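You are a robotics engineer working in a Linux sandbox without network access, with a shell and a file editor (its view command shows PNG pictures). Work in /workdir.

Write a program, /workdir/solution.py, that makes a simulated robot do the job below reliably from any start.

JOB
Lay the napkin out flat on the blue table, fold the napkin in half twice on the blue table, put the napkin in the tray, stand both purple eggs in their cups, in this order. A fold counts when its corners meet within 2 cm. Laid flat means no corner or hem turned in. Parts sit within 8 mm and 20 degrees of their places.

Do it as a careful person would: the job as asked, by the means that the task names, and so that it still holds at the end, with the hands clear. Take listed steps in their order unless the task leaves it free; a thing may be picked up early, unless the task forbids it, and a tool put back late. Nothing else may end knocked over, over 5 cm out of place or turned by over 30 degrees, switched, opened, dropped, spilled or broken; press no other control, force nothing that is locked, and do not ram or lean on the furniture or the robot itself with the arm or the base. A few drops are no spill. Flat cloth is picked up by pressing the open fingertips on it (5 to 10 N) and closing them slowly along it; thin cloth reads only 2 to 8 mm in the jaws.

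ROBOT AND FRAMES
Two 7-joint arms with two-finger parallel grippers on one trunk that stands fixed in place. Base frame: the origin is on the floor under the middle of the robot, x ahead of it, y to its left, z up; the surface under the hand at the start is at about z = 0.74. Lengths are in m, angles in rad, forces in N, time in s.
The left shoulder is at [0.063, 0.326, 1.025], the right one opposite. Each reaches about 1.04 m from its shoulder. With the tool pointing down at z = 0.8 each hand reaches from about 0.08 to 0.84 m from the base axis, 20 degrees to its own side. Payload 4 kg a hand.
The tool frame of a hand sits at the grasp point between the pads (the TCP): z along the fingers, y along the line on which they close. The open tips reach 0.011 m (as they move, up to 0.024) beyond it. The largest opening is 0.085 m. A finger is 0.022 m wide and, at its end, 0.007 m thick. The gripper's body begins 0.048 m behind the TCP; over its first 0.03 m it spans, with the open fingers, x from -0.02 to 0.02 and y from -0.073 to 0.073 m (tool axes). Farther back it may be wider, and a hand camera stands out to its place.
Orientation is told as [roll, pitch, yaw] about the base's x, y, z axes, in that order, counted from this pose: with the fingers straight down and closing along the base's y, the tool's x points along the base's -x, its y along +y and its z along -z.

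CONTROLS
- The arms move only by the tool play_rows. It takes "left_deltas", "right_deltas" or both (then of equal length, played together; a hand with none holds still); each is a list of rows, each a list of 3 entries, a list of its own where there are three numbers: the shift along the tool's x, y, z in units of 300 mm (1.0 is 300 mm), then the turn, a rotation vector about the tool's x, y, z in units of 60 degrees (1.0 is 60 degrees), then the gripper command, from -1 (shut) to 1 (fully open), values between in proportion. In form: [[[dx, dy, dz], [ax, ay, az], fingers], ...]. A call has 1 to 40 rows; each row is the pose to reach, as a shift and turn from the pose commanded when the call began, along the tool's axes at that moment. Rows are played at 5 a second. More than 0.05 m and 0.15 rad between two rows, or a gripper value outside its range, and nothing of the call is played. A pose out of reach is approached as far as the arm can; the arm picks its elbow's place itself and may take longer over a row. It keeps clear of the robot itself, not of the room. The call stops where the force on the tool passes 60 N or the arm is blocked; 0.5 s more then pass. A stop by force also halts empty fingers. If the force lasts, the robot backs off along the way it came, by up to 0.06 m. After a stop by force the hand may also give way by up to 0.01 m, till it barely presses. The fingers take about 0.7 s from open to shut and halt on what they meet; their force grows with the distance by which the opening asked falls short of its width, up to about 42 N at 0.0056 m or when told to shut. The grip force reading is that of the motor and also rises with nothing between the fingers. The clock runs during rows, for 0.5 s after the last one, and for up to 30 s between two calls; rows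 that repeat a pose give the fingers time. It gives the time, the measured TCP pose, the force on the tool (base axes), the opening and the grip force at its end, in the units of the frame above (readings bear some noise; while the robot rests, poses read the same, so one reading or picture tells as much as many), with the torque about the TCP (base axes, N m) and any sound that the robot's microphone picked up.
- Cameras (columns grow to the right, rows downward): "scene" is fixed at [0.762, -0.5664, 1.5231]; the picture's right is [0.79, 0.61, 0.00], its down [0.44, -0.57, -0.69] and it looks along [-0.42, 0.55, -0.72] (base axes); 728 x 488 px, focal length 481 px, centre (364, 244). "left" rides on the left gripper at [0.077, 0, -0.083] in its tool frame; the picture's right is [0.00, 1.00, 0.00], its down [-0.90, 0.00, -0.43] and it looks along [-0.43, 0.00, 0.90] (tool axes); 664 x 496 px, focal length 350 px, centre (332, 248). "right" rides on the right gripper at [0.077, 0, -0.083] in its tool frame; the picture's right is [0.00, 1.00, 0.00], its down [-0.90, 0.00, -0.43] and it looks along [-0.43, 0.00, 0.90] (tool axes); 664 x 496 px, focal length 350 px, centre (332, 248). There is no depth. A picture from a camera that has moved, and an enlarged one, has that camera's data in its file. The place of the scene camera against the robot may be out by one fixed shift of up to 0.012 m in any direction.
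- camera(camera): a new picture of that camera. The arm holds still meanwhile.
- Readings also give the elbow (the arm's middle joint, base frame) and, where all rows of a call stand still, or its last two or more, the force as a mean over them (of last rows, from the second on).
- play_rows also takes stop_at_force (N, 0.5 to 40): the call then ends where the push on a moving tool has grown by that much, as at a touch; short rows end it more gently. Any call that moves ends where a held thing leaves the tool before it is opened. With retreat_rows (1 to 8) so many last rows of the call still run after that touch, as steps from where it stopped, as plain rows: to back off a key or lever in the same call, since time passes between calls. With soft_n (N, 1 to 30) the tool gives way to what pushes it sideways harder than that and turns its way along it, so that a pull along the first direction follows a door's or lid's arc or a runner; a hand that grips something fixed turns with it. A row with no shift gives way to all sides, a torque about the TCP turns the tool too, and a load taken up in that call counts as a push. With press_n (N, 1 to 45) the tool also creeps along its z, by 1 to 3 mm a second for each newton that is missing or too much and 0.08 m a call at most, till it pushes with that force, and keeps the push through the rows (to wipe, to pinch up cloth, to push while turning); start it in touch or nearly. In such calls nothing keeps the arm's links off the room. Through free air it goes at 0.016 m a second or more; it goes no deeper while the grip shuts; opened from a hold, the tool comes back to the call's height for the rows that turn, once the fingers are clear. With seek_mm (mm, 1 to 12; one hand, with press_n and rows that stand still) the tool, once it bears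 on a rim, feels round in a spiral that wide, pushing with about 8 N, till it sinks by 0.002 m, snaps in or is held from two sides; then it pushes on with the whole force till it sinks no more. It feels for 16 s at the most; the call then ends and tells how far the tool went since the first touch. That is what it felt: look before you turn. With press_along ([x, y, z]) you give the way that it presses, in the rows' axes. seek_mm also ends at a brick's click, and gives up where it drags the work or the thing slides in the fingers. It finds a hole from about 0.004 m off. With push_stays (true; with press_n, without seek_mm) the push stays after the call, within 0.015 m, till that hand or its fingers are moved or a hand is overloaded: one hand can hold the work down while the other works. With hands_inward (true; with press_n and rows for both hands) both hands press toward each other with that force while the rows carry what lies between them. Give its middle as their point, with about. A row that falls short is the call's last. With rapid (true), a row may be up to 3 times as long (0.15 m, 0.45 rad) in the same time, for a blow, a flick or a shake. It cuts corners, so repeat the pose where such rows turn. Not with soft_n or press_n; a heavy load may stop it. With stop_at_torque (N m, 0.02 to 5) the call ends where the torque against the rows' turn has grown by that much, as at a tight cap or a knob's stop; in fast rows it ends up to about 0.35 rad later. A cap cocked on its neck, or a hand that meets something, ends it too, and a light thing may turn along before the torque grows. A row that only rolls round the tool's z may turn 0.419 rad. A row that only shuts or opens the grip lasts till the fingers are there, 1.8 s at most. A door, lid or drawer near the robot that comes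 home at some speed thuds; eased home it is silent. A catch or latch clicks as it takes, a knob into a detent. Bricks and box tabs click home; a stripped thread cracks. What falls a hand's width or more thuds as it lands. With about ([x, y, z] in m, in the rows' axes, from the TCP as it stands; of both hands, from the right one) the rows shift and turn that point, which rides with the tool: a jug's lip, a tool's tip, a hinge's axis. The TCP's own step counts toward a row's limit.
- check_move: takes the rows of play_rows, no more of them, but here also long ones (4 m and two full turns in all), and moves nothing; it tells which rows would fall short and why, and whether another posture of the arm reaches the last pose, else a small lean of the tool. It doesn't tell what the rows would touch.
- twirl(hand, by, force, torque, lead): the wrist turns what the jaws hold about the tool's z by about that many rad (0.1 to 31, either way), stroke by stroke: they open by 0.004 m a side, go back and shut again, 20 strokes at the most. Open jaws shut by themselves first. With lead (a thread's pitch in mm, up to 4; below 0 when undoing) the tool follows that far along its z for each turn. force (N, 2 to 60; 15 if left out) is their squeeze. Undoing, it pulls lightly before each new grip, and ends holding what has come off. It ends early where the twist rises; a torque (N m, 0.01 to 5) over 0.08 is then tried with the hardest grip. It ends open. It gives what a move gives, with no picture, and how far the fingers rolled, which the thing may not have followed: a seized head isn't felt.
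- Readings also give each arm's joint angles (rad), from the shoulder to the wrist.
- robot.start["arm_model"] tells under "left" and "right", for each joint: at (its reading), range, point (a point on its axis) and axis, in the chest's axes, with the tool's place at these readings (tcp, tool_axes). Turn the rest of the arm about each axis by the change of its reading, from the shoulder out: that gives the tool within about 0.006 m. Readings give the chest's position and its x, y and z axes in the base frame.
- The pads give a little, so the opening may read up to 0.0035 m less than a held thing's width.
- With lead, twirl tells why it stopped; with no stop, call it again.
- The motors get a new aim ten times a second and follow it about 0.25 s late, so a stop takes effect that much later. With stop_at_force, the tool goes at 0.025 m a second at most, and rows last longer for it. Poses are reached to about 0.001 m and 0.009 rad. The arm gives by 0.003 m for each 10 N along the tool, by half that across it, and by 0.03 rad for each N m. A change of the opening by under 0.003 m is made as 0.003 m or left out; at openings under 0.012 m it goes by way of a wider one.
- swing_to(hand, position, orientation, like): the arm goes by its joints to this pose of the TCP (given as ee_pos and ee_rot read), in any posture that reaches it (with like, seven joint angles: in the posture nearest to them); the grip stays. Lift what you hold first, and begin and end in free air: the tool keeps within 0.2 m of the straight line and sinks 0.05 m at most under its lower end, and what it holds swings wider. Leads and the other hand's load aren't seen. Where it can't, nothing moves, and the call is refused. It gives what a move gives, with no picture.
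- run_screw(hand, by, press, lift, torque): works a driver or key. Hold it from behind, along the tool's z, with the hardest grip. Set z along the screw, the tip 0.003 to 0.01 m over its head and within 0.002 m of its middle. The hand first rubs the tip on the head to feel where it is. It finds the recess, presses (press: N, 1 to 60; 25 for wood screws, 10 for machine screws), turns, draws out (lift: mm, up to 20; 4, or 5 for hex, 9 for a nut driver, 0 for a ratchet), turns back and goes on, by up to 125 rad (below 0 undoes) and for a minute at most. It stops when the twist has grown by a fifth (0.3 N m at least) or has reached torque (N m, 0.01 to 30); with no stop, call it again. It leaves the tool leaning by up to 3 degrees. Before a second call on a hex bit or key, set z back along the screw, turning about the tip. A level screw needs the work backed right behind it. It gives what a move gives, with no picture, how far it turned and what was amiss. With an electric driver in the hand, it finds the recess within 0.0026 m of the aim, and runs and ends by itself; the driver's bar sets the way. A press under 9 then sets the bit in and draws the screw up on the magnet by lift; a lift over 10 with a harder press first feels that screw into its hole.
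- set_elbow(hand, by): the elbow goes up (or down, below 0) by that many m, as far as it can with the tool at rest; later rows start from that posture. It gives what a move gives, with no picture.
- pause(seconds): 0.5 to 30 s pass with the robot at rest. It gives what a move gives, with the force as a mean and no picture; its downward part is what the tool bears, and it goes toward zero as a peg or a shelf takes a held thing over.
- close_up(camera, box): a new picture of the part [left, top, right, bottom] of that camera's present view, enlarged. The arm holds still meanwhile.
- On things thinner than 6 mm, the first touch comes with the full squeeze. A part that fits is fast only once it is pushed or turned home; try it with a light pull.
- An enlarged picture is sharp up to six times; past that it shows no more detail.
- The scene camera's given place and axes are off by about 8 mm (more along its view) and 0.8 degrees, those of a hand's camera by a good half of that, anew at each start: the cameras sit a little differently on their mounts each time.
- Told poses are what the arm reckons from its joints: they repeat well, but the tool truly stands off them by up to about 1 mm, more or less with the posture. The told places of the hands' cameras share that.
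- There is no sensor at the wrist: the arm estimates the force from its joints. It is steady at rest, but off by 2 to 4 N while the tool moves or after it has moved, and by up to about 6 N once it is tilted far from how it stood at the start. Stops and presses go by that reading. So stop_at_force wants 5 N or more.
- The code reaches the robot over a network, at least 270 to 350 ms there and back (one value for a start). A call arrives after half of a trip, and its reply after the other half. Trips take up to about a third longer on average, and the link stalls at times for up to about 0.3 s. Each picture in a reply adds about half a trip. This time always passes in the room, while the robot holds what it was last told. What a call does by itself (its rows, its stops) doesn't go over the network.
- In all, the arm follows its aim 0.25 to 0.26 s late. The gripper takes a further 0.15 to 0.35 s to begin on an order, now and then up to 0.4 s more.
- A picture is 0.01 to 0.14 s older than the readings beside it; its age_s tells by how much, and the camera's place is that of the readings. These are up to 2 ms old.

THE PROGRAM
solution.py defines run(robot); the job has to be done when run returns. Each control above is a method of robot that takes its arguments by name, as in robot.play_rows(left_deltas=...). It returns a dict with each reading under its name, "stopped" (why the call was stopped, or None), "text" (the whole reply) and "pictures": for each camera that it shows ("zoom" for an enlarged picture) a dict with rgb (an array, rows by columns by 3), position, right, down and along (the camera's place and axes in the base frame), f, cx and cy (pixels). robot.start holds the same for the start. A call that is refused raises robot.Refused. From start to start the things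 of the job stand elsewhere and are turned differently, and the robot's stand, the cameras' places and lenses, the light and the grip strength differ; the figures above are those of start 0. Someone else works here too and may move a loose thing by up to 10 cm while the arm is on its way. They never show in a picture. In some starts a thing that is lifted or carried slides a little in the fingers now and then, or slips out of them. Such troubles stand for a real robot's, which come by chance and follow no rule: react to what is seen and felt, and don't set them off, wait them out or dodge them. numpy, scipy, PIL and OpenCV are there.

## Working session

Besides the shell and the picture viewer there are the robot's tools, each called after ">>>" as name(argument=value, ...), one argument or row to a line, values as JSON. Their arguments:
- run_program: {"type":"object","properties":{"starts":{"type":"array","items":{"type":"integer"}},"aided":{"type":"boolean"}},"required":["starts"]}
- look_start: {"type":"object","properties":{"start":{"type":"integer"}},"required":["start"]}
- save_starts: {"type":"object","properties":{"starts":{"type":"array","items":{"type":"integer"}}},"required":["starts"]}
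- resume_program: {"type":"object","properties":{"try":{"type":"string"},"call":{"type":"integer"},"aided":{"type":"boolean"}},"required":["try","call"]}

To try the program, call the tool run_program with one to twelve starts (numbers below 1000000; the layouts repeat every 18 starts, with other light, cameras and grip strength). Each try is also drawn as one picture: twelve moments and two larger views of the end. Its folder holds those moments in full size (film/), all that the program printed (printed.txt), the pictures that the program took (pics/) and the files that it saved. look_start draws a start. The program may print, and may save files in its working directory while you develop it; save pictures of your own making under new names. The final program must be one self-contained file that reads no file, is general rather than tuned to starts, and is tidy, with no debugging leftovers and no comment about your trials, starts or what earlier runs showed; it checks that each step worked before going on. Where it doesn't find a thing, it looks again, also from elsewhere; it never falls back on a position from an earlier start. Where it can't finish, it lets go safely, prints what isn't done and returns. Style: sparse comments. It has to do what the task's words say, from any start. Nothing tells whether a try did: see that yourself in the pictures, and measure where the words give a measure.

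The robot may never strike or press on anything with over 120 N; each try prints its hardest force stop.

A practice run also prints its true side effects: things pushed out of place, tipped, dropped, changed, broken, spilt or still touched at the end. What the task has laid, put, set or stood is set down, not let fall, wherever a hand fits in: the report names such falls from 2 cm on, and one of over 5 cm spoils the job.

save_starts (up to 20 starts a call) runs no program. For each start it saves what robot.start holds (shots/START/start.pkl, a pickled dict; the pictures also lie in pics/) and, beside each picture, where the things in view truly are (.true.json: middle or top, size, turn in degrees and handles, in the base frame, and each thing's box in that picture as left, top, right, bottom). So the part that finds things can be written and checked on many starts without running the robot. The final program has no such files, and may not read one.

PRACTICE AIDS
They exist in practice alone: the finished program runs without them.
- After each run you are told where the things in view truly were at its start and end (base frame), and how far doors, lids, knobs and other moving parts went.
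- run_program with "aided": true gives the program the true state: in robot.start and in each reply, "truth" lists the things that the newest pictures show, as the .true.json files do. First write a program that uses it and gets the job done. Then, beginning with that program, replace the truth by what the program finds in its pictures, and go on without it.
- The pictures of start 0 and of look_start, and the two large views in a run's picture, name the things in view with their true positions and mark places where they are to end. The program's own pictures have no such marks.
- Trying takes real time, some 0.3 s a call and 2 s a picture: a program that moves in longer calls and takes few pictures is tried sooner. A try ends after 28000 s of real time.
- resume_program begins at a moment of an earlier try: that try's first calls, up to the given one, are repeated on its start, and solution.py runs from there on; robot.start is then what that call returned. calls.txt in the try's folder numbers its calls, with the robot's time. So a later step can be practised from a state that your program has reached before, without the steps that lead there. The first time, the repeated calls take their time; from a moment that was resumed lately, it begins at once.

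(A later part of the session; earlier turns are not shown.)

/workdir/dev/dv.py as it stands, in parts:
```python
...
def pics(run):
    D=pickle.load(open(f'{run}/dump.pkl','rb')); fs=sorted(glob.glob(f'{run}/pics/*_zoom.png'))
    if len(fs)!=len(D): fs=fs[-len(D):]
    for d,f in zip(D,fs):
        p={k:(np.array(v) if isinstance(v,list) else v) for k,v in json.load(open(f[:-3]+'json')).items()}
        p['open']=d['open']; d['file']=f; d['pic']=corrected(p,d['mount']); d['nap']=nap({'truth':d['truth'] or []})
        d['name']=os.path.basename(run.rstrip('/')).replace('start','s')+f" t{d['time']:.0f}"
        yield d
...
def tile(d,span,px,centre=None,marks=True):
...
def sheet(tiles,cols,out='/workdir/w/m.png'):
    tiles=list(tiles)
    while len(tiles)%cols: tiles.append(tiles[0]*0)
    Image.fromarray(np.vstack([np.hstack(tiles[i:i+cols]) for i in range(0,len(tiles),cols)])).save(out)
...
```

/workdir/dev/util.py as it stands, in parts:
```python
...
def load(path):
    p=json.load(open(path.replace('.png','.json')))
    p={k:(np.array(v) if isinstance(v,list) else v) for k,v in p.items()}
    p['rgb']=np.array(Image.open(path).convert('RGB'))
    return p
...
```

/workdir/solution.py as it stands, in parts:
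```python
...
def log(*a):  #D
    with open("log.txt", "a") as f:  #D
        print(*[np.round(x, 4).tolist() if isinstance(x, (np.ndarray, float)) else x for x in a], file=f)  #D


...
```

```bash
cd /workdir/dev; for r in ../runs/083_*; do echo "== $(basename $r)"; grep -vE '^cups|^swing|^calib|^  square|^  fit|^  try|^  can|^  joints|^VARIANT|^  middle|@(hung|landed)|^overview|^  grip|^  set|^  landmark|^EGGS' $r/log.txt | sed -E "s/ B \[[^]]*\] \[[^]]*\]//; s/\('(l|r)[a-z]+', \[([^]]*)\], [-0-9.]+, /(/g; s/\.0\b//g; s/, /,/g; s/^CYCLE (w-?1T?) .*/\1/; s/^  laid [0-9.]+ -?1 [0-9.]+/laid/; s/^  pinch ([0-9]+)[.0-9]* /P\1/; s/ \[\]//; s/^ +//; s/^tray .* edge/edge/" | cut -c1-130 | tr '\n' '|' | cut -c1-2300; echo; done
```

```text
== 083_start42
edge 0.204|w1|P86[(0.0021),(0.0061)]|! 87.8 stopped in row 4 (right hand): the held thing left the tool; the commanded pose is now the measured one|lost [0.0021,0]|laid False False|w1|P120[(0.0036),(0.0021)]|laid True False|w1|P154[(0.0061),(0.0057)]|! 159 stopped in row 9 (right hand): the force on the tool changed by as much as was asked; the commanded pose now lies on the row|FOLD 170.8 open 0.33 gap 337|REDO 170.8|CRASH Traceback (most recent call last):|File "solution.py",line 1558,in run|main(robot)|~~~~^^^^^^^|File "solution.py",line 1697,in main|real_run(robot)|~~~~~~~~^^^^^^^|File "solution.py",line 1483,in run|cloth = job.fold_napkin()|File "solution.py",line 1246,in fold_napkin|self.shake_out(cloth)|~~~~~~~~~~~~~~^^^^^^^|File "solution.py",line 1688,in <lambda>|Job.shake_out = Job.open_up = lambda *a: 1 / 0|~~^~~|ZeroDivisionError: division by zero||

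== 083_start43
edge 0.204|w1|P87[(0.0025),(0.0022)]|laid True False|w-1T|P175[(0.0022),(0.0022)]|laid True True|P271[(0.0022),(0.0022)]|@look [2,0,-2] [1,10,-8]|FOLD 297.8 open 0.51 gap [3,13]|corner left 179 5 0.97 [2,-2]|corner right 180 2 0.98 [1,7]|NEAT True|P309[(0.0068),(0.0036)]|crease 185|@mid [-100,-15,47] [-104,-19,39] [0.0043,0.0032]|@carried [-56,-10,18] [-61,-8,9] [0.0047,0.0032]|@opened [3,-1,4] [-1,2,14] [0,0]|@swept [3,2,2] [1,5,15] [0,0]|@look [3,2,2] [1,5,15]|FOLD 365.1 open 0.25 gap 16|NEAT False|NEAT False|NEAT False|REDO 365.1|CRASH Traceback (most recent call last):|File "solution.py",line 1558,in run|main(robot)|~~~~^^^^^^^|File "solution.py",line 1697,in main|real_run(robot)|~~~~~~~~^^^^^^^|File "solution.py",line 1483,in run|cloth = job.fold_napkin()|File "solution.py",line 1246,in fold_napkin|self.shake_out(cloth)|~~~~~~~~~~~~~~^^^^^^^|File "solution.py",line 1688,in <lambda>|Job.shake_out = Job.open_up = lambda *a: 1 / 0|~~^~~|ZeroDivisionError: division by zero||

== 083_start44
edge 0.203|w1|P83[(0.0021),(0.0017)]|laid True False|w-1|P122[(0.0021),(0.0021)]|laid True False|w1|P157[(0.0021),(0.0021)]|laid True False|P223[(0.0021),(0.0021)]|@look [1,-6,-2] [-1,-6,-2]|FOLD 248.2 open 0.5 gap [6,6]|corner left 179 4 0.97 [5,-5]|corner right 177 3 0.92 [3,1]|NEAT True|P259[(0.0036),(0.0044)]|crease 181.5|@mid [-54,-8,59] [-74,-15,54] [0.0021,0.004]|@carried [-18,-2,21] [-39,-8,22] [0.0021,0.004]|@opened [2,-12,16] [-63,-3,12] [0,0]|@swept [11,-2,6] [6,1,10] [0,0]|@look [11,-2,6] [6,1,10]|FOLD 312.9 open 0.26 gap 15|NEAT False|NEAT False|corner left [180,184,184,176] 5 0.98 [2,-4]|corner left [180,184,184,176] 5 0.98 [2,-4]|NEAT True|P329[(0.0021)]|@held gap 15 true [0,7] seen [-2,7] yaw None|@held gap 15 true [2,0] seen [-1,1] yaw None|TRAY 357.2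 gap 15 open 0.25 true off [1,0] seen [4,1]|corner left [161,176,187,166] 7 0.95 [-0,-11]|@held gap 15 true [1,0] seen [2,-1] yaw None|TRAY 369.6 gap 16 open 0.25 true off [2,0] seen [4,2]|corner left [163,176,186,169] 7 0.97 [-0,-11]|@held gap 16 true [2,0] seen [2,-0] yaw None|DONE 483.5|

== 083_start45
edge 0.2|w1|P85[(0.0019),(0.0037)]|laid True False|w-1T|P147[(0.0048),(0.0019)]|laid True True|P241[(0.0019),(0.0019)]|@look [1,-2,-1] [7,2,-10]|FOLD 268.5 open 0.5 gap [2,12]|corner left 180 4 0.98 [3,-1]|corner right 180 2 0.91 [1,2]|NEAT True|P279[(0.0059),(0.0048)]|crease 183|@mid [-92,-15,63] [-108,-20,32] [0.0056,0.0044]|@carried [-38,-23,35] [-62,-14,4] [0.0056,0.0044]|@opened [1,-4,2] [-5,-1,16] [0,0]|@swept [2,-2,1] [-1,2,15] [0,0]|@look [2,-2,1] [-1,2,15]|FOLD 333.9 open 0.25 gap 16|NEAT False|NEAT False|NEAT False|REDO 333.9|CRASH Traceback (most recent call last):|File "solution.py",line 1558,in run|main(robot)|~~~~^^^^^^^|File "solution.py",line 1697,in main|real_run(robot)|~~~~~~~~^^^^^^^|File "solution.py",line 1483,in run|cloth = job.fold_napkin()|File "solution.py",line 1246,in fold_napkin|self.shake_out(cloth)|~~~~~~~~~~~~~~^^^^^^^|File "solution.py",line 1688,in <lambda>|Job.shake_out = Job.open_up = lambda *a: 1 / 0|~~^~~|ZeroDivisionError: division by zero||

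== 083_start46
edge 0.204|w1|P88[(0.0024),(0.0019)]|laid True False|P183[(0.0019),(0.0019)]|@look [2,-5,-1] [2,-3,-5]|FOLD 209.5 open 0.5 gap [5,6]|corner left 178 4 0.99 [4,-6]|corner right 180 3 0.99 [4,2]|NEAT True|P220[(0.0035),(0.0035)]|crease 181.5|@mid [-94,-11,61] [-108,-19,32] [0.0032,0.0019]|@carried [-51,-17,37] [-77,-50,10] [0.0035,0.0024]|@opened [0,-8,7] [-8,-5,10] [0,0]|@swept [2,-5,1] [3,-6,2] [0,0]|@look [2,-5,1] [3,-6,2]|FOLD 278.4 open 0.26 gap 7|NEAT False|NEAT False|corner left [180,180,180,179] 4 0.98 [5,-2]|corner left [180,180,180,179] 4 0.98 [5,-2]|NEAT True|P296[(0.0027)]|@held gap 12 true [-5,9] seen [-7,5] yaw None|@held gap 11 true [1,3] seen [-0,-1] yaw None|TRAY 324.3 gap 11 open 0.25 true off [1,4] seen [5,6]|corner left [154,176,177,163] 3 0.4 False|REJECT|DONE 505.3|

== 083_start47
edge 0.203|w1|P86[(0.0019),(0.0019)]|laid True False|w-1T|P150[(0.0019),(0.0016)]|laid True True|P220[(0.0019),(0.0019)]|@look [8,5,-11] [4,7,-1]|FOLD 244.6 open 0.5 gap [8,14]|corner left 179 8 0.94 [5,-0]|corner right 178 4 0.95 [5,8]|NEAT True|P255[(0.0072),(0.0043)]|crease 188.5|@mid [-84,-6,53] [-88,-1,48] [0.0072,0.0043]|@carried [-33,-4,25] [-35,1,22] [0.0072,0.0043]|@opened [2,-4,20] [-2,3,19] [0,0]|@swept [5,0,9] [0,2,8] [0,0]|@look [5,0,9] [0,2,8]|FOLD 309.8 open 0.26 gap 10|NEAT False|NEAT False|corner left [183,182,184,178] 2 0.98 [1,-6]|corner left [183,182,184,178] 2 0.98 [1,-6]|NEAT True|P330[(0.0019)]|@held gap 12 true [-10,7] seen [-9,6] yaw None|@held gap 12 true [-2,0] seen [-2,-1] yaw None|TRAY 358.9 gap 12 open 0.25 true off [-2,0] seen [2,-1]|corner left [166,178,178,173] 7 0.98 [1,-5]|@held gap 12 true [-2,0] seen [-1,2] yaw None|TRAY 371.9 gap 11 open 0.25 true off [-2,-2] seen [3,-3]|corner left [171,178,176,172] 7 0.99 [0,-6]|@held gap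 11 true [-2,-2] seen [0,1] yaw None|DONE 489.2|

== 083_start48
edge 0.203|w1|P83[(0.0024),(0.0024)]|laid True False|P172[(0.0024),(0.002)]|@look [0,-3,-9] [1,-6,-5]|FOLD 197.7 open 0.5 gap [8,9]|corner left 178 4 0.99 [1,-4]|corner right 179 2 0.99 [3,1]|NEAT True|P209[(0.0044),(0.0032)]|crease 163|@mid [-77,-8,75] [-89,-18,45] [0.002,0.0032]|@carried [-73,-16,44] [-80,-16,17] [0.002,0.0032]|@opened [-77,1,21] [-83,-17,16] [0,0]|@swept [32,0,0] [25,-3,2] [0,0]|@look [32,0,0] [25,-3,2]|FOLD 261 open 0.28 gap 33|NEAT False|NEAT False|corner left [191,183,195,178] 5 0.93 [6,-6]|corner left [191,183,195,178] 5 0.93 [6,-6]|NEAT True|P278[(0.002)]|@held gap 32 true [-5,3] seen [-5,6] yaw None|@held gap 32 true [-1,-3] seen [0,0] yaw None|TRAY 305.3 gap 32 open 0.25 true off [-1,-3] seen [0,5]|corner left [171,177,195,157] 5 0.88 [5,-12]|@held gap 32 true [-1,-3] seen [-2,2] yaw None|TRAY 317.3 gap 31 open 0.27 true off [2,-4] seen [5,2]|corner left [178,175,193,166] 5 0.89 [4,-12]|@held gap 31 true [2,-4] seen [1,1] yaw None|DONE 503.3|

== 083_start49
edge 0.202|w-1|P87[(0.0085),(0.0021)]|laid True False|w1|P122[(0.0032),(0.0021)]|! 126.3 stopped in row 7 (right hand): the force on the tool changed by as much as was asked; the commanded pose now lies on the r|w1|P144[(0.0023),(0.0092)]|laid True False|w-1T|P205[(0.0032),(0.0021)]|laid True True|P296[(0.0023),(0.0021)]|@look [7,-8,-16] [1,-1,0]|FOLD 321 open 0.51 gap [1,19]|corner left 177 3 0.98 [3,-1]|corner right 179 7 0.93 [5,2]|NEAT True|P332[(0.0023),(0.0032)]|crease 180|@mid [-64,-5,68] [-177,-150,4] [0.0021,0.0028]|@carried [-60,-7,39] [-137,-154,18] [0.0021,0.0028]|@opened [-22,1,6] [-152,-156,16] [0,0]|@swept [27,-13,12] [-57,-149,2] [0,0]|@look [27,-13,12] [-57,-149,2]|FOLD 385.9 open 0.25 gap 161|NEAT False|NEAT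 False|corner left [177,179,179,174] 8 0.44 False|REIRON|@swept [29,-5,10] [-43,-151,3] [0,0]|@look [29,-5,10] [-43,-151,3]|FOLD 429.2 open 0.26 gap 163|corner left [182,178,191,176] 4 0.46 False|NEAT False|P443[(0.006)]|TRAY 466 gap 169 open 0.26 true off [-17,-8] seen [-22,-1]|REJECT|

== 083_start50
edge 0.203|w1|P87[(0.0021),(0.001)]|laid True False|w-1|P127[(0.0021),(0.0021)]|laid True False|P214[(0.0021),(0.0021)]|@look [2,-2,-4] [-3,-8,-3]|FOLD 240.2 open 0.5 gap [5,9]|corner left 179 6 0.97 [4,-3]|corner right 179 2 0.99 [3,1]|NEAT True|P250[(0.0021),(0.0038)]|crease 187.5|@mid [-104,-16,55] [-124,-51,16] [0.0021,0.0035]|@carried [-57,-14,26] [-86,-52,22] [0.0021,0.0035]|@opened [0,7,14] [-99,-60,12] [0,0]|@swept [0,11,3] [-17,-56,14] [0,0]|@look [0,11,3] [-17,-56,14]|FOLD 303.2 open 0.26 gap 70|NEAT False|NEAT False|corner left [181,189,181,176] 6 0.12 False|REIRON|@swept [0,11,0] [-21,-55,13] [0,0]|@look [0,11,0] [-21,-55,13]|FOLD 344.8 open 0.26 gap 70|corner left [180,188,183,176] 7 -0.21 False|NEAT False|P362[(0.0024)]|@held gap 72 true [-8,2] seen [-5,2] yaw None|@held gap 72 true [-5,0] seen [-1,-1] yaw None|TRAY 389.9 gap 72 open 0.26 true off [-4,0] seen [-2,2]|corner left [170,184,178,166] 7 -0.01 False|REJECT|! 421.8 stopped in row 3 (right hand): the force on the tool changed by as much as was asked; the commanded pose now lies on the r|DONE 536.9|

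== 083_start51
edge 0.205|w1|P87[(0.002),(0.002)]|laid True False|w-1|P125[(0.002),(0.0026)]|laid True False|w1|P186[(0.004),(0)]|P200[(0.0017)]|laid True False|w-1|P236[(0.002),(0.0033)]|laid True False|P323[(0.002),(0.002)]|@look [2,-2,-4] [2,0,-1]|FOLD 349.1 open 0.5 gap [2,5]|corner left 179 5 0.97 [4,-3]|corner right 178 2 0.97 [2,-0]|NEAT True|P360[(0.0076),(0.004)]|crease 178.5|@mid [-96,-7,38] [-90,1,35] [0.0033,0.0036]|@carried [-56,0,10] [-57,2,8] [0.0036,0.0036]|@opened [1,1,15] [-14,5,20] [0,0]|@swept [0,4,4] [-4,5,5] [0,0]|@look [0,4,4] [-4,5,5]|FOLD 414.2 open 0.26 gap 8|NEAT False|NEAT False|corner left [179,184,183,178] 2 0.95 [2,-3]|corner left [179,184,183,178] 2 0.95 [2,-3]|NEAT True|P438[(0.0069)]|@held gap 9 true [-1,3] seen [0,2] yaw None|TRAY 461.4 gap 9 open 0.25 true off [-1,3] seen [2,-0]|corner left [168,177,172,165] 3 0.96 [0,-0]|@held gap 9 true [-1,3] seen [1,2] yaw None|TRAY 474.5 gap 10 open 0.25 true off [-1,3] seen [2,-0]|corner left [168,176,174,166] 3 0.96 [0,-0]|@held gap 10 true [-1,3] seen [1,2] yaw None|

== 083_start52
edge 0.203|w1|P83[(0.0035),(0.002)]|laid True False|w-1T|P146[(0.002),(0.002)]|laid True True|P213[(0.002),(0.002)]|@look [4,6,-10] [4,3,-1]|FOLD 240.3 open 0.5 gap [5,12]|corner left 178 3 0.98 [0,-2]|corner right 180 4 0.92 [5,3]|NEAT True|P252[(0.0048),(0.0035)]|crease 184.5|@mid [-44,-50,47] [-102,-16,37] [0.0035,0.0035]|@carried [-18,-51,6] [-56,-6,7] [0.0035,0.0035]|@opened [-12,-48,0] [-9,-6,39] [0,0]|@swept [-18,-45,0] [3,0,9] [0,0]|@look [-18,-45,0] [3,0,9]|FOLD 307.5 open 0.26 gap 51|NEAT False|NEAT False|corner left [180,181,182,179] 2 0.98 [1,-4]|corner left [180,181,182,179] 2 0.98 [1,-4]|NEAT True|P333[(0.0029)]|@held gap 54 true [-7,13] seen [-7,12] yaw None|@held gap 54 true [-3,-1] seen [-2,-2] yaw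 None|@held gap 54 true [-2,-1] seen [-2,-1] yaw None|@held gap 53 true [-1,-1] seen [-0,-1] yaw None|TRAY 363.7 gap 53 open 0.25 true off [-1,-2] seen [2,-4]|corner left [172,170,172,174] 6 0.98 [-1,-3]|@held gap 53 true [-1,-2] seen [0,-2] yaw None|TRAY 375.8 gap 53 open 0.25 true off [-2,0] seen [2,-1]|corner left [174,174,168,174] 6 0.98 [-0,-4]|@held gap 53 true [-2,0] seen [-0,-1] yaw None|DONE 523.8|

== 083_start53
edge 0.204|w1|P94[(0.002),(0.0025)]|laid True False|P185[(0.0025),(0.002)]|@look [1,-6,-7] [-1,-4,-5]|FOLD 211.7 open 0.5 gap [6,9]|corner left 179 3 0.98 [5,-4]|corner right 179 2 0.98 [2,0]|NEAT True|P224[(0.0047),(0.002)]|crease 187.5|@mid [-78,-14,73] [-99,-10,49] [0.002,0.002]|@carried [-38,-8,37] [-33,-1,22] [0.002,0.002]|@opened [8,-9,5] [-23,4,4] [0,0]|@swept [8,-7,0] [-5,2,8] [0,0]|@look [8,-7,0] [-5,2,8]|FOLD 281.3 open 0.26 gap 18|NEAT False|NEAT False|NEAT False|REDO 281.3|CRASH Traceback (most recent call last):|File "solution.py",line 1558,in run|main(robot)|~~~~^^^^^^^|File "solution.py",line 1697,in main|real_run(robot)|~~~~~~~~^^^^^^^|File "solution.py",line 1483,in run|cloth = job.fold_napkin()|File "solution.py",line 1246,in fold_napkin|self.shake_out(cloth)|~~~~~~~~~~~~~~^^^^^^^|File "solution.py",line 1688,in <lambda>|Job.shake_out = Job.open_up = lambda *a: 1 / 0|~~^~~|ZeroDivisionError: division by zero||
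```

```bash
cd /workdir/dev; for i in $(seq 20 83); do r=$(ls -d ../runs/$(printf %03d $i)_* 2>/dev/null | head -1); [ -n "$r" ] && python - "$r" $i <<'E'
import sys,re,glob
s=open(sys.argv[1]+'/solution.py').read()
d=re.findall(r'def (\w*(?:fold|mend|turn_|slide|second|hang|flip|drape|nudge|tug)\w*)\(.*?\):\n\s+"""(.*?)"""',s)
import os,pickle
seen=pickle.load(open('/tmp/seen.pk','rb')) if os.path.exists('/tmp/seen.pk') and sys.argv[2]!='20' else set()
new=[x for x in d if x not in seen]
pickle.dump(seen|set(d),open('/tmp/seen.pk','wb'))
g=[]
for r in sorted(glob.glob(sys.argv[1].rsplit('_',1)[0]+'_*')):
    if os.path.exists(r+'/log.txt'):
        m=re.findall(r'^FOLD [\d.]+ open 0\.[23]\d* gap (\d+)',open(r+'/log.txt').read(),re.M)
        if m: g.append(int(m[0]))
if new or g: print(sys.argv[2],sorted(g),*[f"\n    {a}: {b[:170]}" for a,b in new])
E
done; for s in 43 45 53 48; do grep -E '@(mid|carried|opened|swept)' ../runs/083_start$s/log.txt | sed "s/^/$s/" | cut -c1-100; done
```

```text
21 [] 
    fold_once: Lifts the napkin by its middle line, so that it hangs doubled, and lays it down aslant.
37 [] 
    fold_twice: Turns the far end of the doubled napkin over onto its near end.
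52 [] 
    fold: Lifts the napkin by its middle line, so that it hangs doubled, turns it and lays it down with the hems trailing.
53 [14, 18, 19, 19, 20, 25, 30, 32, 53, 110, 320] 
    folds: How often it is folded in half with the corners meeting, the first crease facing that way; None if not so. 
    fold_once: Lifts the napkin by its middle line, so that it hangs doubled, and lays it down aslant with the hems trailing. 
    folded: Looks how often the napkin is folded with its corners meeting; gives that, or None, and its frame from the first crease on. 
    fold_napkin: Gives the napkin once it lies folded twice; begins anew where a fold does not come out right. 
    slide: Presses both fingertips on the napkin and draws it to the middle of the tray.
55 [100]
56 [17]
57 [9, 10, 12, 13, 13, 14, 15, 17] 
    unfold: Hangs a badly folded napkin from the open corner of its top layer, and lays it down trailing.
65 [] 
    fold_twice: Turns the far end of the doubled napkin over onto its near end, the left hand that far within the open side.
67 [10, 21, 51, 305, 311, 316]
68 [279, 283, 359]
69 [6, 12, 13, 13, 30, 60, 74, 169] 
    flip: Takes the hem at the starts over to the goals on the opposite hem; tells whether it got there. 
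    fold_once: Turns the far half over onto the near half. 
    fold_twice: Turns the right end of the doubled napkin over onto its left end, held that far within the open side.
70 [11, 14, 27, 31, 34, 40, 82, 134] 
    slide: Draws the flat napkin under two fingertips to where both hands reach its far hem and the tray is clear; tells whether it did.
71 [16, 17, 20, 25, 25, 31, 44, 107] 
    folds: How often it is folded in half, roughly, with the first crease facing that way; 0 if not so. 
    flip: Takes the hem at the starts, so many layers thick, over to the goals on the opposite hem; tells whether it got there. 
    mend: Sweeps out the top layer's hem where it is turned back, or else draws its corners onto those below. 
    fold_once: Turns the far half over onto the near half; gives the napkin as it lies then. 
    fold_twice: Turns the right end of the doubled napkin over onto its left end; gives the napkin as it lies then.
74 [258] 
    turn_end: Takes the right end of the doubled napkin over to its left end; the right hand raises it, so that the left gets both layers.
76 [25, 28, 30, 32, 33, 34, 36]
77 [22, 28, 28, 31, 33, 37, 37, 42, 62, 78] 
    fold_once: Lifts the napkin by its middle line, so that it hangs doubled, and draws it back on over the table's edge, hems trailing.
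78 [25, 34, 35, 38, 39, 40, 41, 63, 75, 114] 
    fold_twice: Turns the right end of the doubled napkin over onto its left end; the right hand holds it that far within the open side.
79 [18, 18, 28, 32, 38, 42, 46, 72, 126, 135, 194] 
    fold_twice: Turns the right end of the doubled napkin over onto its left end; the left hand holds it that far from the crease.
80 [10, 11, 13, 13, 17, 18, 27, 28, 32, 33, 52]
81 [8, 9, 11, 12, 16, 17, 19, 27, 32, 33, 60, 126]
82 [7, 8, 9, 13, 14, 15, 16, 17, 18, 23, 44, 61]
83 [7, 8, 10, 15, 16, 16, 18, 33, 51, 70, 161, 337] 
    iron_fold: Strokes the second fold's top layers out to their hems, line by line from the left far corner. 
    nudge: Slides and turns the napkin in the tray, under the open fingertips.
43  @mid [-100,-15,47] [-104,-19,39] B [-2,0,0] [-2,0,1] [0.0043, 0.0032]
43  @carried [-56,-10,18] [-61,-8,9] B [10,1,0] [11,0,-1] [0.0047, 0.0032]
43  @opened [3,-1,4] [-1,2,14] B [10,1,-1] [11,0,-2] [0.0, 0.0]
43  @swept [3,2,2] [1,5,15] B [102,-5,-1] [104,-5,-2] [0.0, 0.0]
45  @mid [-92,-15,63] [-108,-20,32] B [-1,0,0] [0,0,0] [0.0056, 0.0044]
45  @carried [-38,-23,35] [-62,-14,4] B [3,4,0] [5,4,0] [0.0056, 0.0044]
45  @opened [1,-4,2] [-5,-1,16] B [3,5,0] [5,4,0] [0.0, 0.0]
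45  @swept [2,-2,1] [-1,2,15] B [139,-58,0] [143,-60,-1] [0.0, 0.0]
53  @mid [-78,-14,73] [-99,-10,49] B [-2,0,0] [-2,0,0] [0.002, 0.002]
53  @carried [-38,-8,37] [-33,-1,22] B [18,-5,0] [18,-5,-1] [0.002, 0.002]
53  @opened [8,-9,5] [-23,4,4] B [18,-5,0] [19,-4,-5] [0.0, 0.0]
53  @swept [8,-7,0] [-5,2,8] B [109,-56,0] [113,-53,-7] [0.0, 0.0]
48  @mid [-77,-8,75] [-89,-18,45] B [-9,-4,0] [-9,-4,0] [0.002, 0.0032]
48  @carried [-73,-16,44] [-80,-16,17] B [-2,-3,0] [-1,-4,0] [0.002, 0.0032]
48  @opened [-77,1,21] [-83,-17,16] B [-2,-3,0] [-2,-3,0] [0.0, 0.0]
48  @swept [32,0,0] [25,-3,2] B [13,-13,0] [15,-12,-7] [0.0, 0.0]
```

```bash
cd /workdir/dev; cat > t44.py <<'E'
from dv import *
T=[]
for s in sys.argv[2:]:
    r=f'../runs/{sys.argv[1]}_start{s}'
    ds=[d for d in pics(r) if d['tag'] in ('mid','carried','opened','swept','folded')]
    k=[i for i,d in enumerate(ds) if d['tag']=='mid'][0]
    row=[cv2.resize(np.array(Image.open(d['file']).convert('RGB')),(300,224),interpolation=cv2.INTER_AREA) for d in ds[k:k+3]]
    row=[tile(ds[k-1],0.4,224)]+row+[tile(ds[k+4],0.3,224)]
    T.append(np.hstack(row))
sheet(T,1)
E
python t44.py 083 43 45 48 49 50 52
```

```text
(no output)
```

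View /workdir/w/m.png

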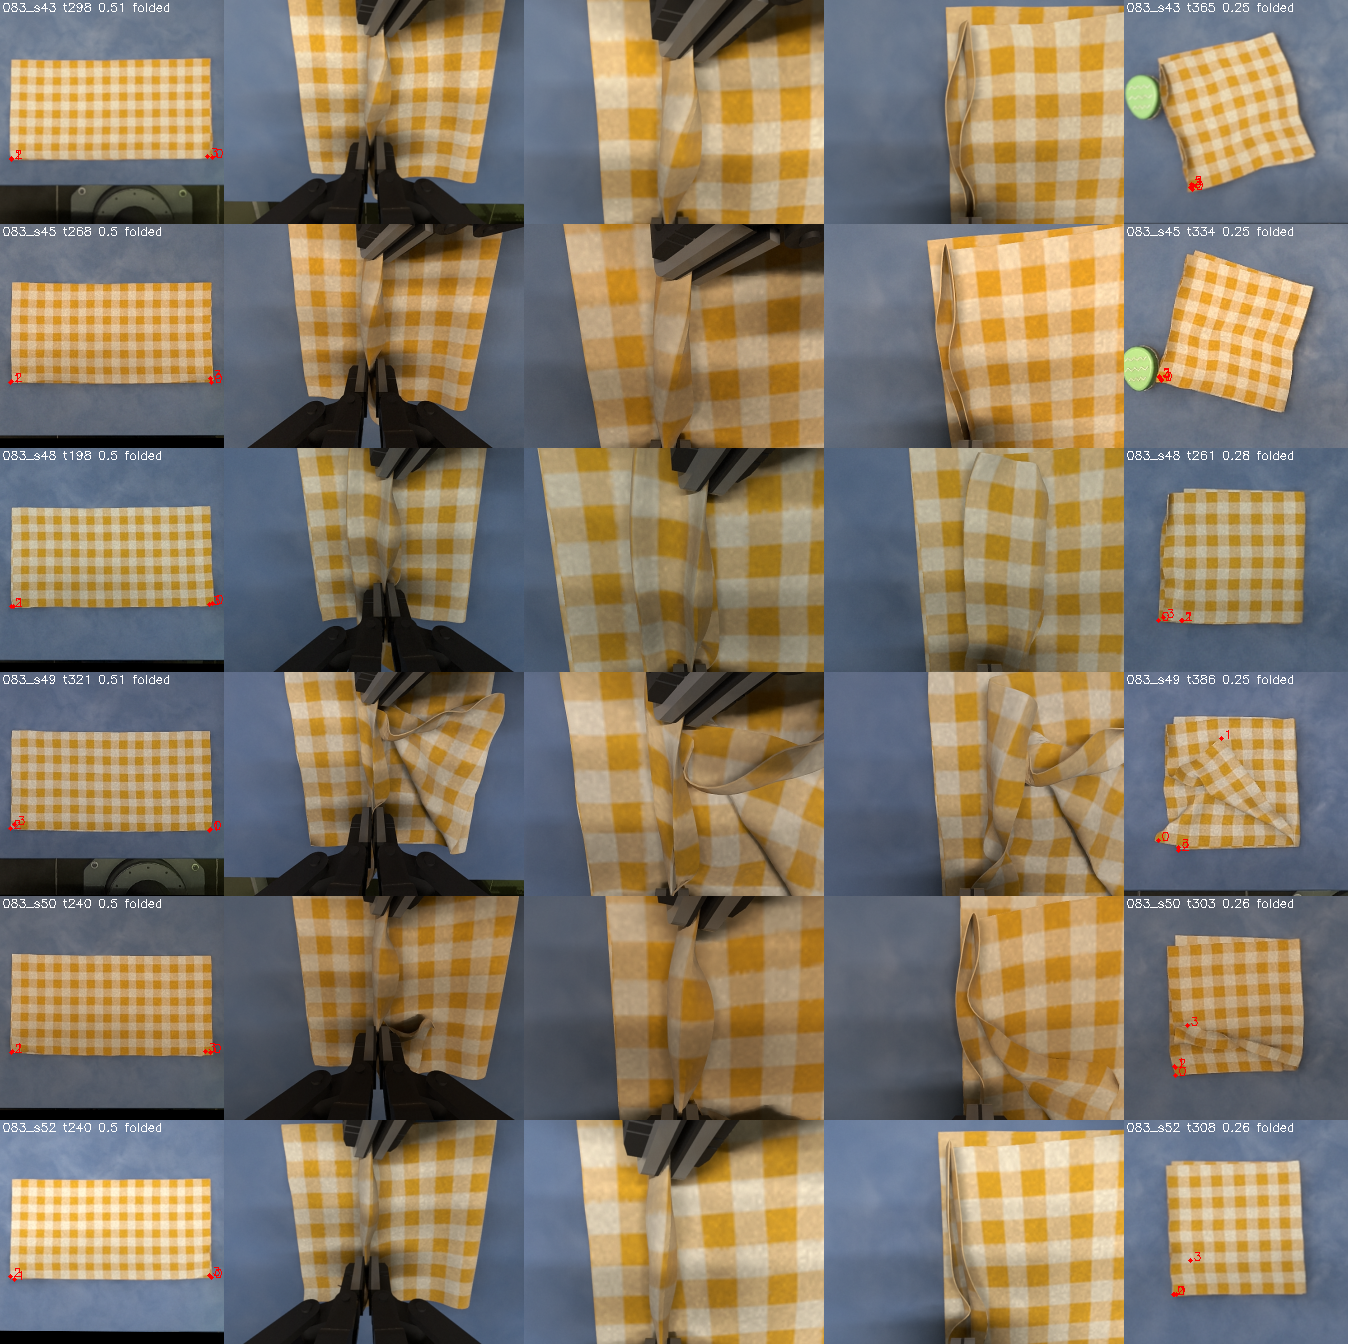

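```bash
cd /workdir/dev; for n in 057_start18 067_start30; do echo "=== $n"; sed -n '/def fold_twice/,/^    def [a-z_]*(self.*:$/p' ../runs/$n/solution.py | cut -c1-190; done; sed -n '/def pinch/,/def holding/p' ../runs/057_start18/solution.py | cut -c1-190; for r in ../runs/057_* ../runs/067_*; do echo -n "$(basename $r | sed s/start//) "; grep -E '^FOLD|REDO|missed|put' $r/log.txt | sed -E 's/FOLD ([0-9]+)[.0-9]* open ([0-9.]+) gap/\1:\2/; s/, /,/' | tr '\n' '|'; echo; done
```

```text
=== 057_start18
    def fold_twice(self, frame):
        """Turns the far end of the doubled napkin over onto its near end."""
        A = self.arms
        ends, goals = {"left": frame[2], "right": frame[1]}, {"left": frame[3], "right": frame[0]}
        along = unit(goals["left"] - ends["left"])
        across = -perp(along)
        inset, lean = {"left": 0.058, "right": -0.016}, {"left": 0.16, "right": -0.36}
        REF[:] = goals["left"], along, across  #D
        corners("start", A)  #D

        def at(h, p, z, width=0.0, tilt=0.0):
            tip = v3(p - across * inset[h], TABLE + z)
            q = grounded(reachable(h, pose(tip, fit_yaw(h, p, angle(across) + PI, 0, 2 * PI), width, across * lean[h])))
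            return q.but(lean=q.lean - along * tilt)

        def over(t, z):
            return {h: at(h, ends[h] + along * 0.038 + (goals[h] - ends[h] + 0.008 * across - 0.072 * along) * t, z) for h in HANDS}

        def both_layers():
            log("  widths", [A.width(h) for h in HANDS])  #D
            return A.width("left") > 0.0022

        grips = {h: Grip(at(h, ends[h] + along * 0.0165, 0.001, 0.043, 0.05), along, 0) for h in HANDS}
        if not (self.pinch(grips, [(0, 1), (0.004, 1)], {"left": 0.0022, "right": HELD})
                and self.carry((over(0.08, 0.04), 0.025), (over(0.2, 0.08), 0.025), (over(0.2, 0.08), 1, 2)) and both_layers()):
            A.go((over(0, 0.004), 0.015))
            self.stroke({h: -along for h in HANDS}, 0.06)
            return self.let_go()
        corners("lifted", A, True)  #D
        arc = [(over(t, z), 0.025) for t, z in ((0.3, 0.095), (0.5, 0.11), (0.75, 0.085), (0.9, 0.045))]
        if not self.carry(*arc, (over(1, 0.01), 0.015)):
            return self.let_go()
        corners("carried", A, True)  #D
        A.play([{h: A.at[h].but(width=OPEN) for h in HANDS}] * 3)
        corners("opened", A, True)  #D
        self.sweep({h: at(h, goals[h] - along * 0.06, 0.004) for h in HANDS}, along)
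        corners("swept", A, True)  #D

        def on_corner(within, z):
            return {"left": at("left", goals["left"] - along * within + across * (0.058 - within), z)}

        A.go({"right": self.rest("right")})
        A.go(on_corner(0.05, 0.05), (on_corner(0.04, 0.018), 0.015), (on_corner(0.016, 0.012), 0.008))
        A.play([{"left": A.at["left"]}] * 6, press_n=6)
        A.go({"left": A.at["left"].back(0.06).but(width=OPEN)})
        corners("pressed", A, True)  #D

    def folded(self):
=== 067_start30
    def fold_twice(self, frame, within):
        """Turns the far end of the doubled napkin over onto its near end, the left hand that far within the open side."""
        A = self.arms
        ends, goals = {"left": frame[2], "right": frame[1]}, {"left": frame[3], "right": frame[0]}
        along = unit(goals["left"] - ends["left"])
        across = -perp(along)
        inset, lean = {"left": within, "right": -0.016}, {"left": 0.16, "right": -0.36}
        REF[:] = goals["left"], along, across  #D
        corners("start", A)  #D

        def at(h, p, z, width=0.0, tilt=0.0):
            tip = v3(p - across * inset[h], TABLE + z)
            q = grounded(reachable(h, pose(tip, fit_yaw(h, p, angle(across) + PI, 0, 2 * PI), width, across * lean[h])))
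            return q.but(lean=q.lean - along * tilt)

        def over(t, z):
            return {h: at(h, ends[h] + along * 0.038 + (goals[h] - ends[h] + 0.0095 * across - 0.068 * along) * t, z) for h in HANDS}

        def both_layers():
            log("  widths", [A.width(h) for h in HANDS])  #D
            return A.width("left") > 0.0022

        grips = {h: Grip(at(h, ends[h] + along * 0.0165, 0.001, 0.043, 0.05), along, 0) for h in HANDS}
        if not (self.pinch(grips, [(0, 0, 1)], {"left": 0.0022, "right": HELD})
                and self.carry((over(0.08, 0.04), 0.025), (over(0.2, 0.08), 0.025), (over(0.2, 0.08), 1, 2)) and both_layers()):
            A.go((over(0, 0.004), 0.015))
            self.stroke({h: -along for h in HANDS}, 0.06)
            return self.let_go()
        corners("lifted", A, True)  #D
        arc = [(over(t, z), 0.025) for t, z in ((0.3, 0.095), (0.5, 0.11), (0.75, 0.085), (0.9, 0.045))]
        if not self.carry(*arc, (over(1, 0.01), 0.015)):
            return self.let_go()
        corners("carried", A, True)  #D
        A.play([{h: A.at[h].but(width=OPEN) for h in HANDS}] * 3)
        corners("opened", A, True)  #D
        self.sweep({h: at(h, goals[h] - along * 0.06, 0.004) for h in HANDS}, along)
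        corners("swept", A, True)  #D

        def on_corner(d, z):
            return {"left": at("left", goals["left"] - along * d + across * (within - d), z)}

        A.go({"right": self.rest("right")})
        A.go(on_corner(0.05, 0.05), (on_corner(0.04, 0.018), 0.015), (on_corner(0.016, 0.012), 0.008))
        A.play([{"left": A.at["left"]}] * 6, press_n=6)
        A.go({"left": A.at["left"].back(0.06).but(width=OPEN)})
        corners("pressed", A, True)  #D

    def folded(self):
    def pinch(self, grips, tries, least=None, step=0.006):
        """Presses the open fingertips down and shuts them; tells whether all hold cloth.

        Each try says how much deeper the inner finger goes, and how far the outer one does the closing alone."""
        A = self.arms
        todo = grips
        for k, (deeper, sweep) in enumerate(tries):
            poses = {h: g.pose.moved(v3(g.inward) * deeper / 2).but(width=g.pose.width + deeper) for h, g in todo.items()}
            if k:
                self.stroke({h: -tries[k - 1][1] * g.inward for h, g in todo.items()}, max(p.width for p in poses.values()))
            if not A.travel({h: p.back(0.04) for h, p in poses.items()}, ({h: p.back(0.005) for h, p in poses.items()}, 0.03), height=0.78):
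                return False
            now = dict(A.at)
            wide = max(p.width for p in poses.values())
            parts = [1] * 4 + list(np.linspace(1, 0.015 / wide, round(wide / step) - 1)) + [0] * 3
            A.play([{h: now[h].but(width=now[h].width * f).moved(v3(g.inward) * sweep * now[h].width / 2 * (1 - f)) for h, g in todo.items()}
                    for f in parts], press_n=7)
            log("  pinch", A.reply["time"], [(h, np.round(A.at[h].lean, 2).tolist(), round(A.at[h].yaw, 2), A.width(h)) for h in todo])  #D
            todo = {h: g for h, g in grips.items() if not (least[h] if least else HELD) < A.width(h) < 0.02}
            if not todo:
                return True
        return False

    def holding(self, hands=HANDS):
057_18 188:0.51 [5,6]|230:0.27 12|265:0.27 14|
057_19 361:0.48 [7,35]|REDO 361.9|584:0.5 [7,19]|REDO 584.1|
057_20 192:0.51 [6,6]|234:0.27 10|
057_21 220:0.51 [3,6]|249:0.5 [2,15]|REDO 249.7|
057_22 227:0.51 [5,7]|270:0.27 17|296:0.27 16|325:0.26 16|355:0.27 18|
057_23 170:0.47 [42,259]|REDO 170.5|611:0.51 [3,14]|655:0.26 14|
057_24 439:0.52 [22,34]|REDO 439.2|684:0.52 [19,36]|REDO 684.5|
057_25 196:0.51 [2,5]|240:0.26 13|281:0.26 14|
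057_26 220:0.48 [39,264]|REDO 220.9|540:0.5 [15,15]|568:0.48 [16,19]|REDO 568.9|
057_27 201:0.51 [4,7]|244:0.27 9|
057_28 194:0.51 [5,7]|235:0.27 15|267:0.27 16|
057_29 226:0.51 [6,15]|268:0.27 13|302:0.27 15|331:0.27 16|654:0.49 [9,18]|682:0.48 [9,16]|734:0.26 14|
067_30 229:0.51 [2,9]|REDO 229.6|616:0.52 [14,18]|636:0.5 [19,20]|REDO 636.5|
067_31 306:0.27 316|REDO 306.6|504:0.5 [8,19]|546:0.27 21|
067_32 237:0.9 [306,324]|REDO 237.3|408:0.5 [9,18]|428:0.49 [9,18]|471:0.27 51|REDO 471.5|
067_33 308:0.49 [22,33]|328:0.48 [29,33]|REDO 328.7|
067_34 210:0.51 [12,18]|REDO 210.4|417:0.51 [12,37]|REDO 417.1|584:0.51 [3,5]|626:0.26 10|
067_35 291:0.26 305|REDO 291.6|585:0.28 348|REDO 585.9|
067_36 169:0.51 [8,10]|REDO 169.6|526:0.87 [311,314]|REDO 526.6|
067_37 203:0.5 [6,6]|REDO 203.4|388:0.49 [5,64]|408:0.48 [6,61]|REDO 408.7|
067_38 219:0.51 [5,9]|REDO 219.8|567:0.73 [234,259]|REDO 567.6|
067_39 247:0.5 [4,5]|REDO 247.1|
067_40 246:0.51 [5,6]|REDO 246.6|454:0.3 311|REDO 454.8|721:0.49 [12,78]|REDO 721.2|875:0.51 [5,6]|895:0.5 [5,7]|942:0.29 45|REDO 942.6|
067_41 273:0.51 [9,20]|316:0.26 21|
```

```bash
cd /workdir/dev; for i in 78 79 80 81; do r=$(ls -d ../runs/0${i}_* | head -1); echo "=== $i"; sed -n '/def fold_twice/,/^    def open_up/p' $r/solution.py | grep -v '#D' | cut -c1-200 | sed -n '2,36p' | { [ $i = 78 -o $i = 80 ] && cat || head -0; }; grep -h 'VAR.update' $r/solution.py | tail -2; done
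```

```text
=== 78
        """Turns the right end of the doubled napkin over onto its left end; the right hand holds it that far within the open side."""
        A = self.arms
        f = cloth.facing(FAR)
        along, across = unit(f[2] - f[3]), unit(f[0] + f[1] - f[2] - f[3])
        ends = {"left": f[:2] - 0.016 * across, "right": f[:1:-1] + within * across}

        def at(h, t, z, width=0.0):
            start, goal = ends[h]
            tip = v3(start + along * (0.038 - width / 2) + (goal - start + VAR["aside"] * across - VAR["short"] * along) * t, TABLE + z)
            p = grounded(pose(tip, fit_yaw(h, start, angle(-SIGN[h] * across), 0, 2 * PI), width, (SIGN[h] * 0.225 + 0.025) * across))
            p = p.but(lean=p.lean - along * (0.03 if width else 0.2 * min(1, 3 * t) * (h == "right")))
            return in_reach(h, p, along) or reachable(h, p)

        def over(t, z):
            return {h: at(h, t, z) for h in HANDS}

        grips = {h: Grip(at(h, 0, 0.001, 0.043), along, 0) for h in HANDS}
        A.travel({"right": grips["right"].pose.back(0.04)})
        if not (self.pinch(grips, [(0, 0, 1)], press=VAR["press"]) and A.width("right") > 0.0022
                and self.carry((over(0.08, 0.04), 0.025), (over(0.2, 0.08), 0.025), (over(0.2, 0.08), 1, 2)) and A.width("right") > 0.0022):
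            A.go((over(0, 0.004), 0.015))
            self.stroke({h: -along for h in HANDS}, 0.06)
            self.let_go()
            return A.travel({"left": self.rest("left")})
        arc = [(over(t, z), 0.025) for t, z in ((0.3, 0.095), (0.5, 0.11), (0.75, 0.085), (0.9, 0.045))]
        self.carry(*arc, (over(1, 0.01), 0.015))
        A.play([{h: p.but(width=OPEN).moved(UP * OPEN / 2 * abs(p.rot[2, 1])) for h, p in A.at.items()}] * 3)
        A.go(({h: p.back(0.05) for h, p in A.at.items()}, 0.025))
        A.go({"right": at("right", 0, 0.12)}, {"right": self.rest("right")})
        for place in (f[1] - 0.016 * across, f[2] + within * across):
            start = on_table("left", ahead("left", pose(v3(place - 0.06 * along, TABLE + 0.004), A.at["left"].yaw, 0)))
            self.sweep({"left": start}, along)
        self.press_down({"left": f[2]}, {"left": unit(across - along)}, 0.012)

    def open_up(self, cloth):
    VAR.update(limit=330, accept=1, edge=1, short=0.068, aside=0.0095, press=10, bias=0.0015, tilt=(0, 0.02)[sid % 2])
=== 79
    VAR.update(limit=300, accept=1, edge=1, short=0.072, aside=0.003, press=8, tilt=0.04, half=1.35, ease=0.0015)
=== 80
        """Turns the right end of the doubled napkin over onto its left end; the left hand holds it that far from the crease."""
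        A = self.arms
        f = cloth.facing(FAR)
        along, across = unit(f[2] - f[3]), unit(f[0] + f[1] - f[2] - f[3])
        ends = {"left": f[:2] - within * across, "right": f[:2] - 0.016 * across}
        # The hands stand one behind the other, so they lean apart.
        back = 0.17 + np.clip(3 * (dist(f[0] + 0.1 * across, SHOULDER["right"][:2]) - 0.675), 0, 0.25)

        def at(h, t, z, width=0.0):
            start, goal = ends[h]
            tip = v3(start + along * (0.038 - width / 2) + (goal - start + VAR["aside"] * across - VAR["short"] * along) * t, TABLE + z)
            p = grounded(pose(tip, fit_yaw(h, start, angle(-across), 0, 2 * PI), width, (0.55 * (h == "right") - back) * across))
            p = reachable(h, p.but(lean=p.lean - along * (VAR["tilt"] if width else 0.35 * t * (h == "right"))))
            return p.moved(0.02 * t * abs(p.rot[2, 1]) * UP)

        def over(t, z):
            return {h: at(h, t, z) for h in HANDS}

        # The left hand first slides the top layer back a little, so that its outer finger meets the bottom layer first.
        grips = {"left": Grip(at("left", 0, 0.001, 0.041 + VAR["slide"]).moved(v3(-0.002 * along)), along, 0, VAR["slide"]),
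                 "right": Grip(at("right", 0, 0.001, 0.043), along)}
        A.travel({"right": grips["right"].pose.back(0.04)})
        if not (self.pinch(grips, [(0, 0, 1)], press=VAR["press"]) and A.width("left") > 0.0022
                and self.carry((over(0.03, 0.025), 0.008), (over(0.03, 0.025), 1, 2)) and A.width("left") > 0.0022):
            A.go((over(0, 0.004), 0.015))
            self.stroke({h: -along for h in HANDS}, 0.06)
            return self.let_go()
        self.carry((over(0.08, 0.04), 0.025), (over(0.2, 0.08), 0.025))
        arc = [(over(t, z), 0.025) for t, z in ((0.3, 0.095), (0.5, 0.11), (0.75, 0.085), (0.9, 0.045))]
        self.carry(*arc, (over(1, 0.01), 0.015))
        A.play([{"left": A.at["left"].but(width=OPEN), "right": A.at["right"].but(width=0.035)}] * 3)
        A.go(({h: reachable(h, p.moved(0.05 * UP)) for h, p in A.at.items()}, 0.025))
        A.go({"right": self.rest("right")})
        for h in ("right", "left"):
            self.sweep({"left": pose(v3(ends[h][1] - 0.06 * along + SIGN[h] * 0.008 * across, TABLE + 0.004), A.at["left"].yaw, 0)}, along, VAR["raised"])
    VAR.update(limit=230, accept=1, edge=1, short=0.078, aside=-0.004, press=9, tilt=0.03, raised=0.09, slide=(0.006, 0.01)[sid % 2])
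=== 81
    VAR.update(limit=260, accept=1, edge=1, short=0.078, aside=-0.004, press=9, tilt=0.03, slide=0.006, iron=sid % 2)
```

```bash
cd /workdir/dev; for i in $(seq 10 56) 58 59 60 61 62 63 64 65 66 72 73 74 75; do rs=$(ls -d ../runs/$(printf %03d $i)_* 2>/dev/null); r=$(echo "$rs" | head -1); [ -n "$r" ] || continue; echo "$i n=$(echo "$rs" | wc -l) $(basename $r | cut -c5-): $(sed -n '/^def main/,$p' $r/solution.py | grep -oE '(J|job)\.[a-z_0-9]+\(|^def [a-z_0-9]+|# .*' | uniq | tr '\n' ' ' | cut -c1-150)"; done
```

```text
10 n=12 start0: def main def run 
11 n=1 start0: def main def run 
12 n=1 start0: def main def run 
13 n=1 start0: def main def run 
14 n=1 start0: def main def run 
15 n=1 start0: def main def run 
16 n=2 start16: def main J.survey( J.flatten( 
17 n=8 start0: def main J.survey( J.flatten( 
18 n=8 start0: def main J.pinch( J.carry( J.let_go( J.rest( 
19 n=1 start0: def main 
20 n=1 start0: def main 
21 n=10 start0: def main J.survey( J.flatten( J.fold_once( J.overview( 
22 n=1 start6: def main J.overview( J.pinch( J.carry( J.smooth_out( J.let_go( J.overview( 
23 n=1 start6: def main J.overview( J.pinch( J.carry( J.smooth_out( J.let_go( J.overview( 
24 n=1 start3: def main J.overview( J.pinch( J.carry( J.smooth_out( J.let_go( J.overview( 
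25 n=1 start6: def main J.overview( J.pinch( J.carry( J.let_go( J.overview( 
26 n=1 start3: def main J.overview( J.pinch( J.carry( J.let_go( J.overview( 
27 n=1 start6: def main J.overview( J.pinch( J.carry( J.overview( 
28 n=1 start3: def main J.overview( J.pinch( J.carry( J.overview( 
29 n=12 start0: def main J.pinch( J.carry( J.smooth_out( J.let_go( J.rest( 
30 n=1 start6: def main J.overview( J.pinch( J.carry( J.let_go( J.rest( J.pinch( J.carry( J.let_go( J.overview( 
31 n=1 start3: def main J.overview( J.pinch( J.carry( J.let_go( J.rest( J.pinch( J.carry( J.let_go( J.overview( 
32 n=1 start6: def main J.overview( J.pinch( J.carry( J.let_go( J.rest( J.pinch( J.carry( J.let_go( J.overview( 
33 n=1 start3: def main J.overview( J.pinch( J.carry( J.let_go( J.rest( J.pinch( J.carry( J.let_go( J.overview( 
34 n=12 start0: def main J.flatten( 
35 n=1 start4: def main J.overview( J.smooth_out( J.overview( 
36 n=1 start8: def main J.overview( J.smooth_out( J.overview( 
37 n=12 start0: def main J.fold_once( J.flatten( J.overview( J.fold_twice( J.overview( 
38 n=3 start1: def main 
39 n=3 start1: def main J.stand_eggs( 
40 n=1 start9: def main 
41 n=12 start0: def main J.stand_eggs( 
42 n=8 start1: def main J.stand_eggs( 
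43 n=1 start4: def main J.overview( J.smooth_corners( J.overview( 
44 n=1 start4: def main J.overview( J.smooth_corners( J.overview( 
45 n=1 start3: def main J.overview( J.smooth_corners( J.overview( 
46 n=1 start3: def main J.flatten( 
47 n=12 start0: def main J.fold_once( J.flatten( J.overview( J.fold_twice( J.look_at_tray( J.overview( J.into_tray( J.look_at_tray( 
48 n=1 start16: def main J.overview( 
49 n=1 start5: def main J.overview( 
50 n=1 start4: def main J.overview( 
51 n=1 start11: def main J.overview( 
52 n=12 start0: def main J.fold_once( J.flatten( J.overview( J.fold_twice( J.overview( J.into_tray( J.rest( 
53 n=12 start1: def main J.into_tray( J.fold_napkin( J.stand_eggs( 
54 n=1 start8: def main J.overview( J.pinch( J.carry( J.let_go( J.look_at_tray( 
55 n=1 start8: def main J.overview( J.pinch( J.carry( J.let_go( J.folded( 
56 n=1 start8: def main J.overview( J.folded( 
58 n=1 start18: def main J.overview( J.pinch( J.carry( J.let_go( J.look_at_tray( 
59 n=1 start27: def main J.overview( J.pinch( J.carry( J.let_go( J.look_at_tray( 
60 n=1 start27: def main J.overview( J.pinch( J.carry( J.let_go( J.look_at_tray( 
61 n=1 start18: def main J.overview( J.pinch( J.carry( J.let_go( J.look_at_tray( 
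62 n=1 start24: def main J.overview( 
63 n=1 start24: def main J.fold_once( J.cloth_in( J.folded( 
64 n=1 start24: def main J.fold_once( J.cloth_in( J.folded( 
65 n=1 start18: def main J.overview( J.look_at_tray( J.draw_in( J.look_at_tray( 
66 n=1 start27: def main J.overview( J.look_at_tray( J.draw_in( J.look_at_tray( 
72 n=12 start30: def main J.flatten( J.fold_once( J.folded( 
73 n=1 start30: def main J.folded( 
74 n=1 start30: def main J.fold_twice( J.folded( 
75 n=1 start30: def main J.folded( 
```

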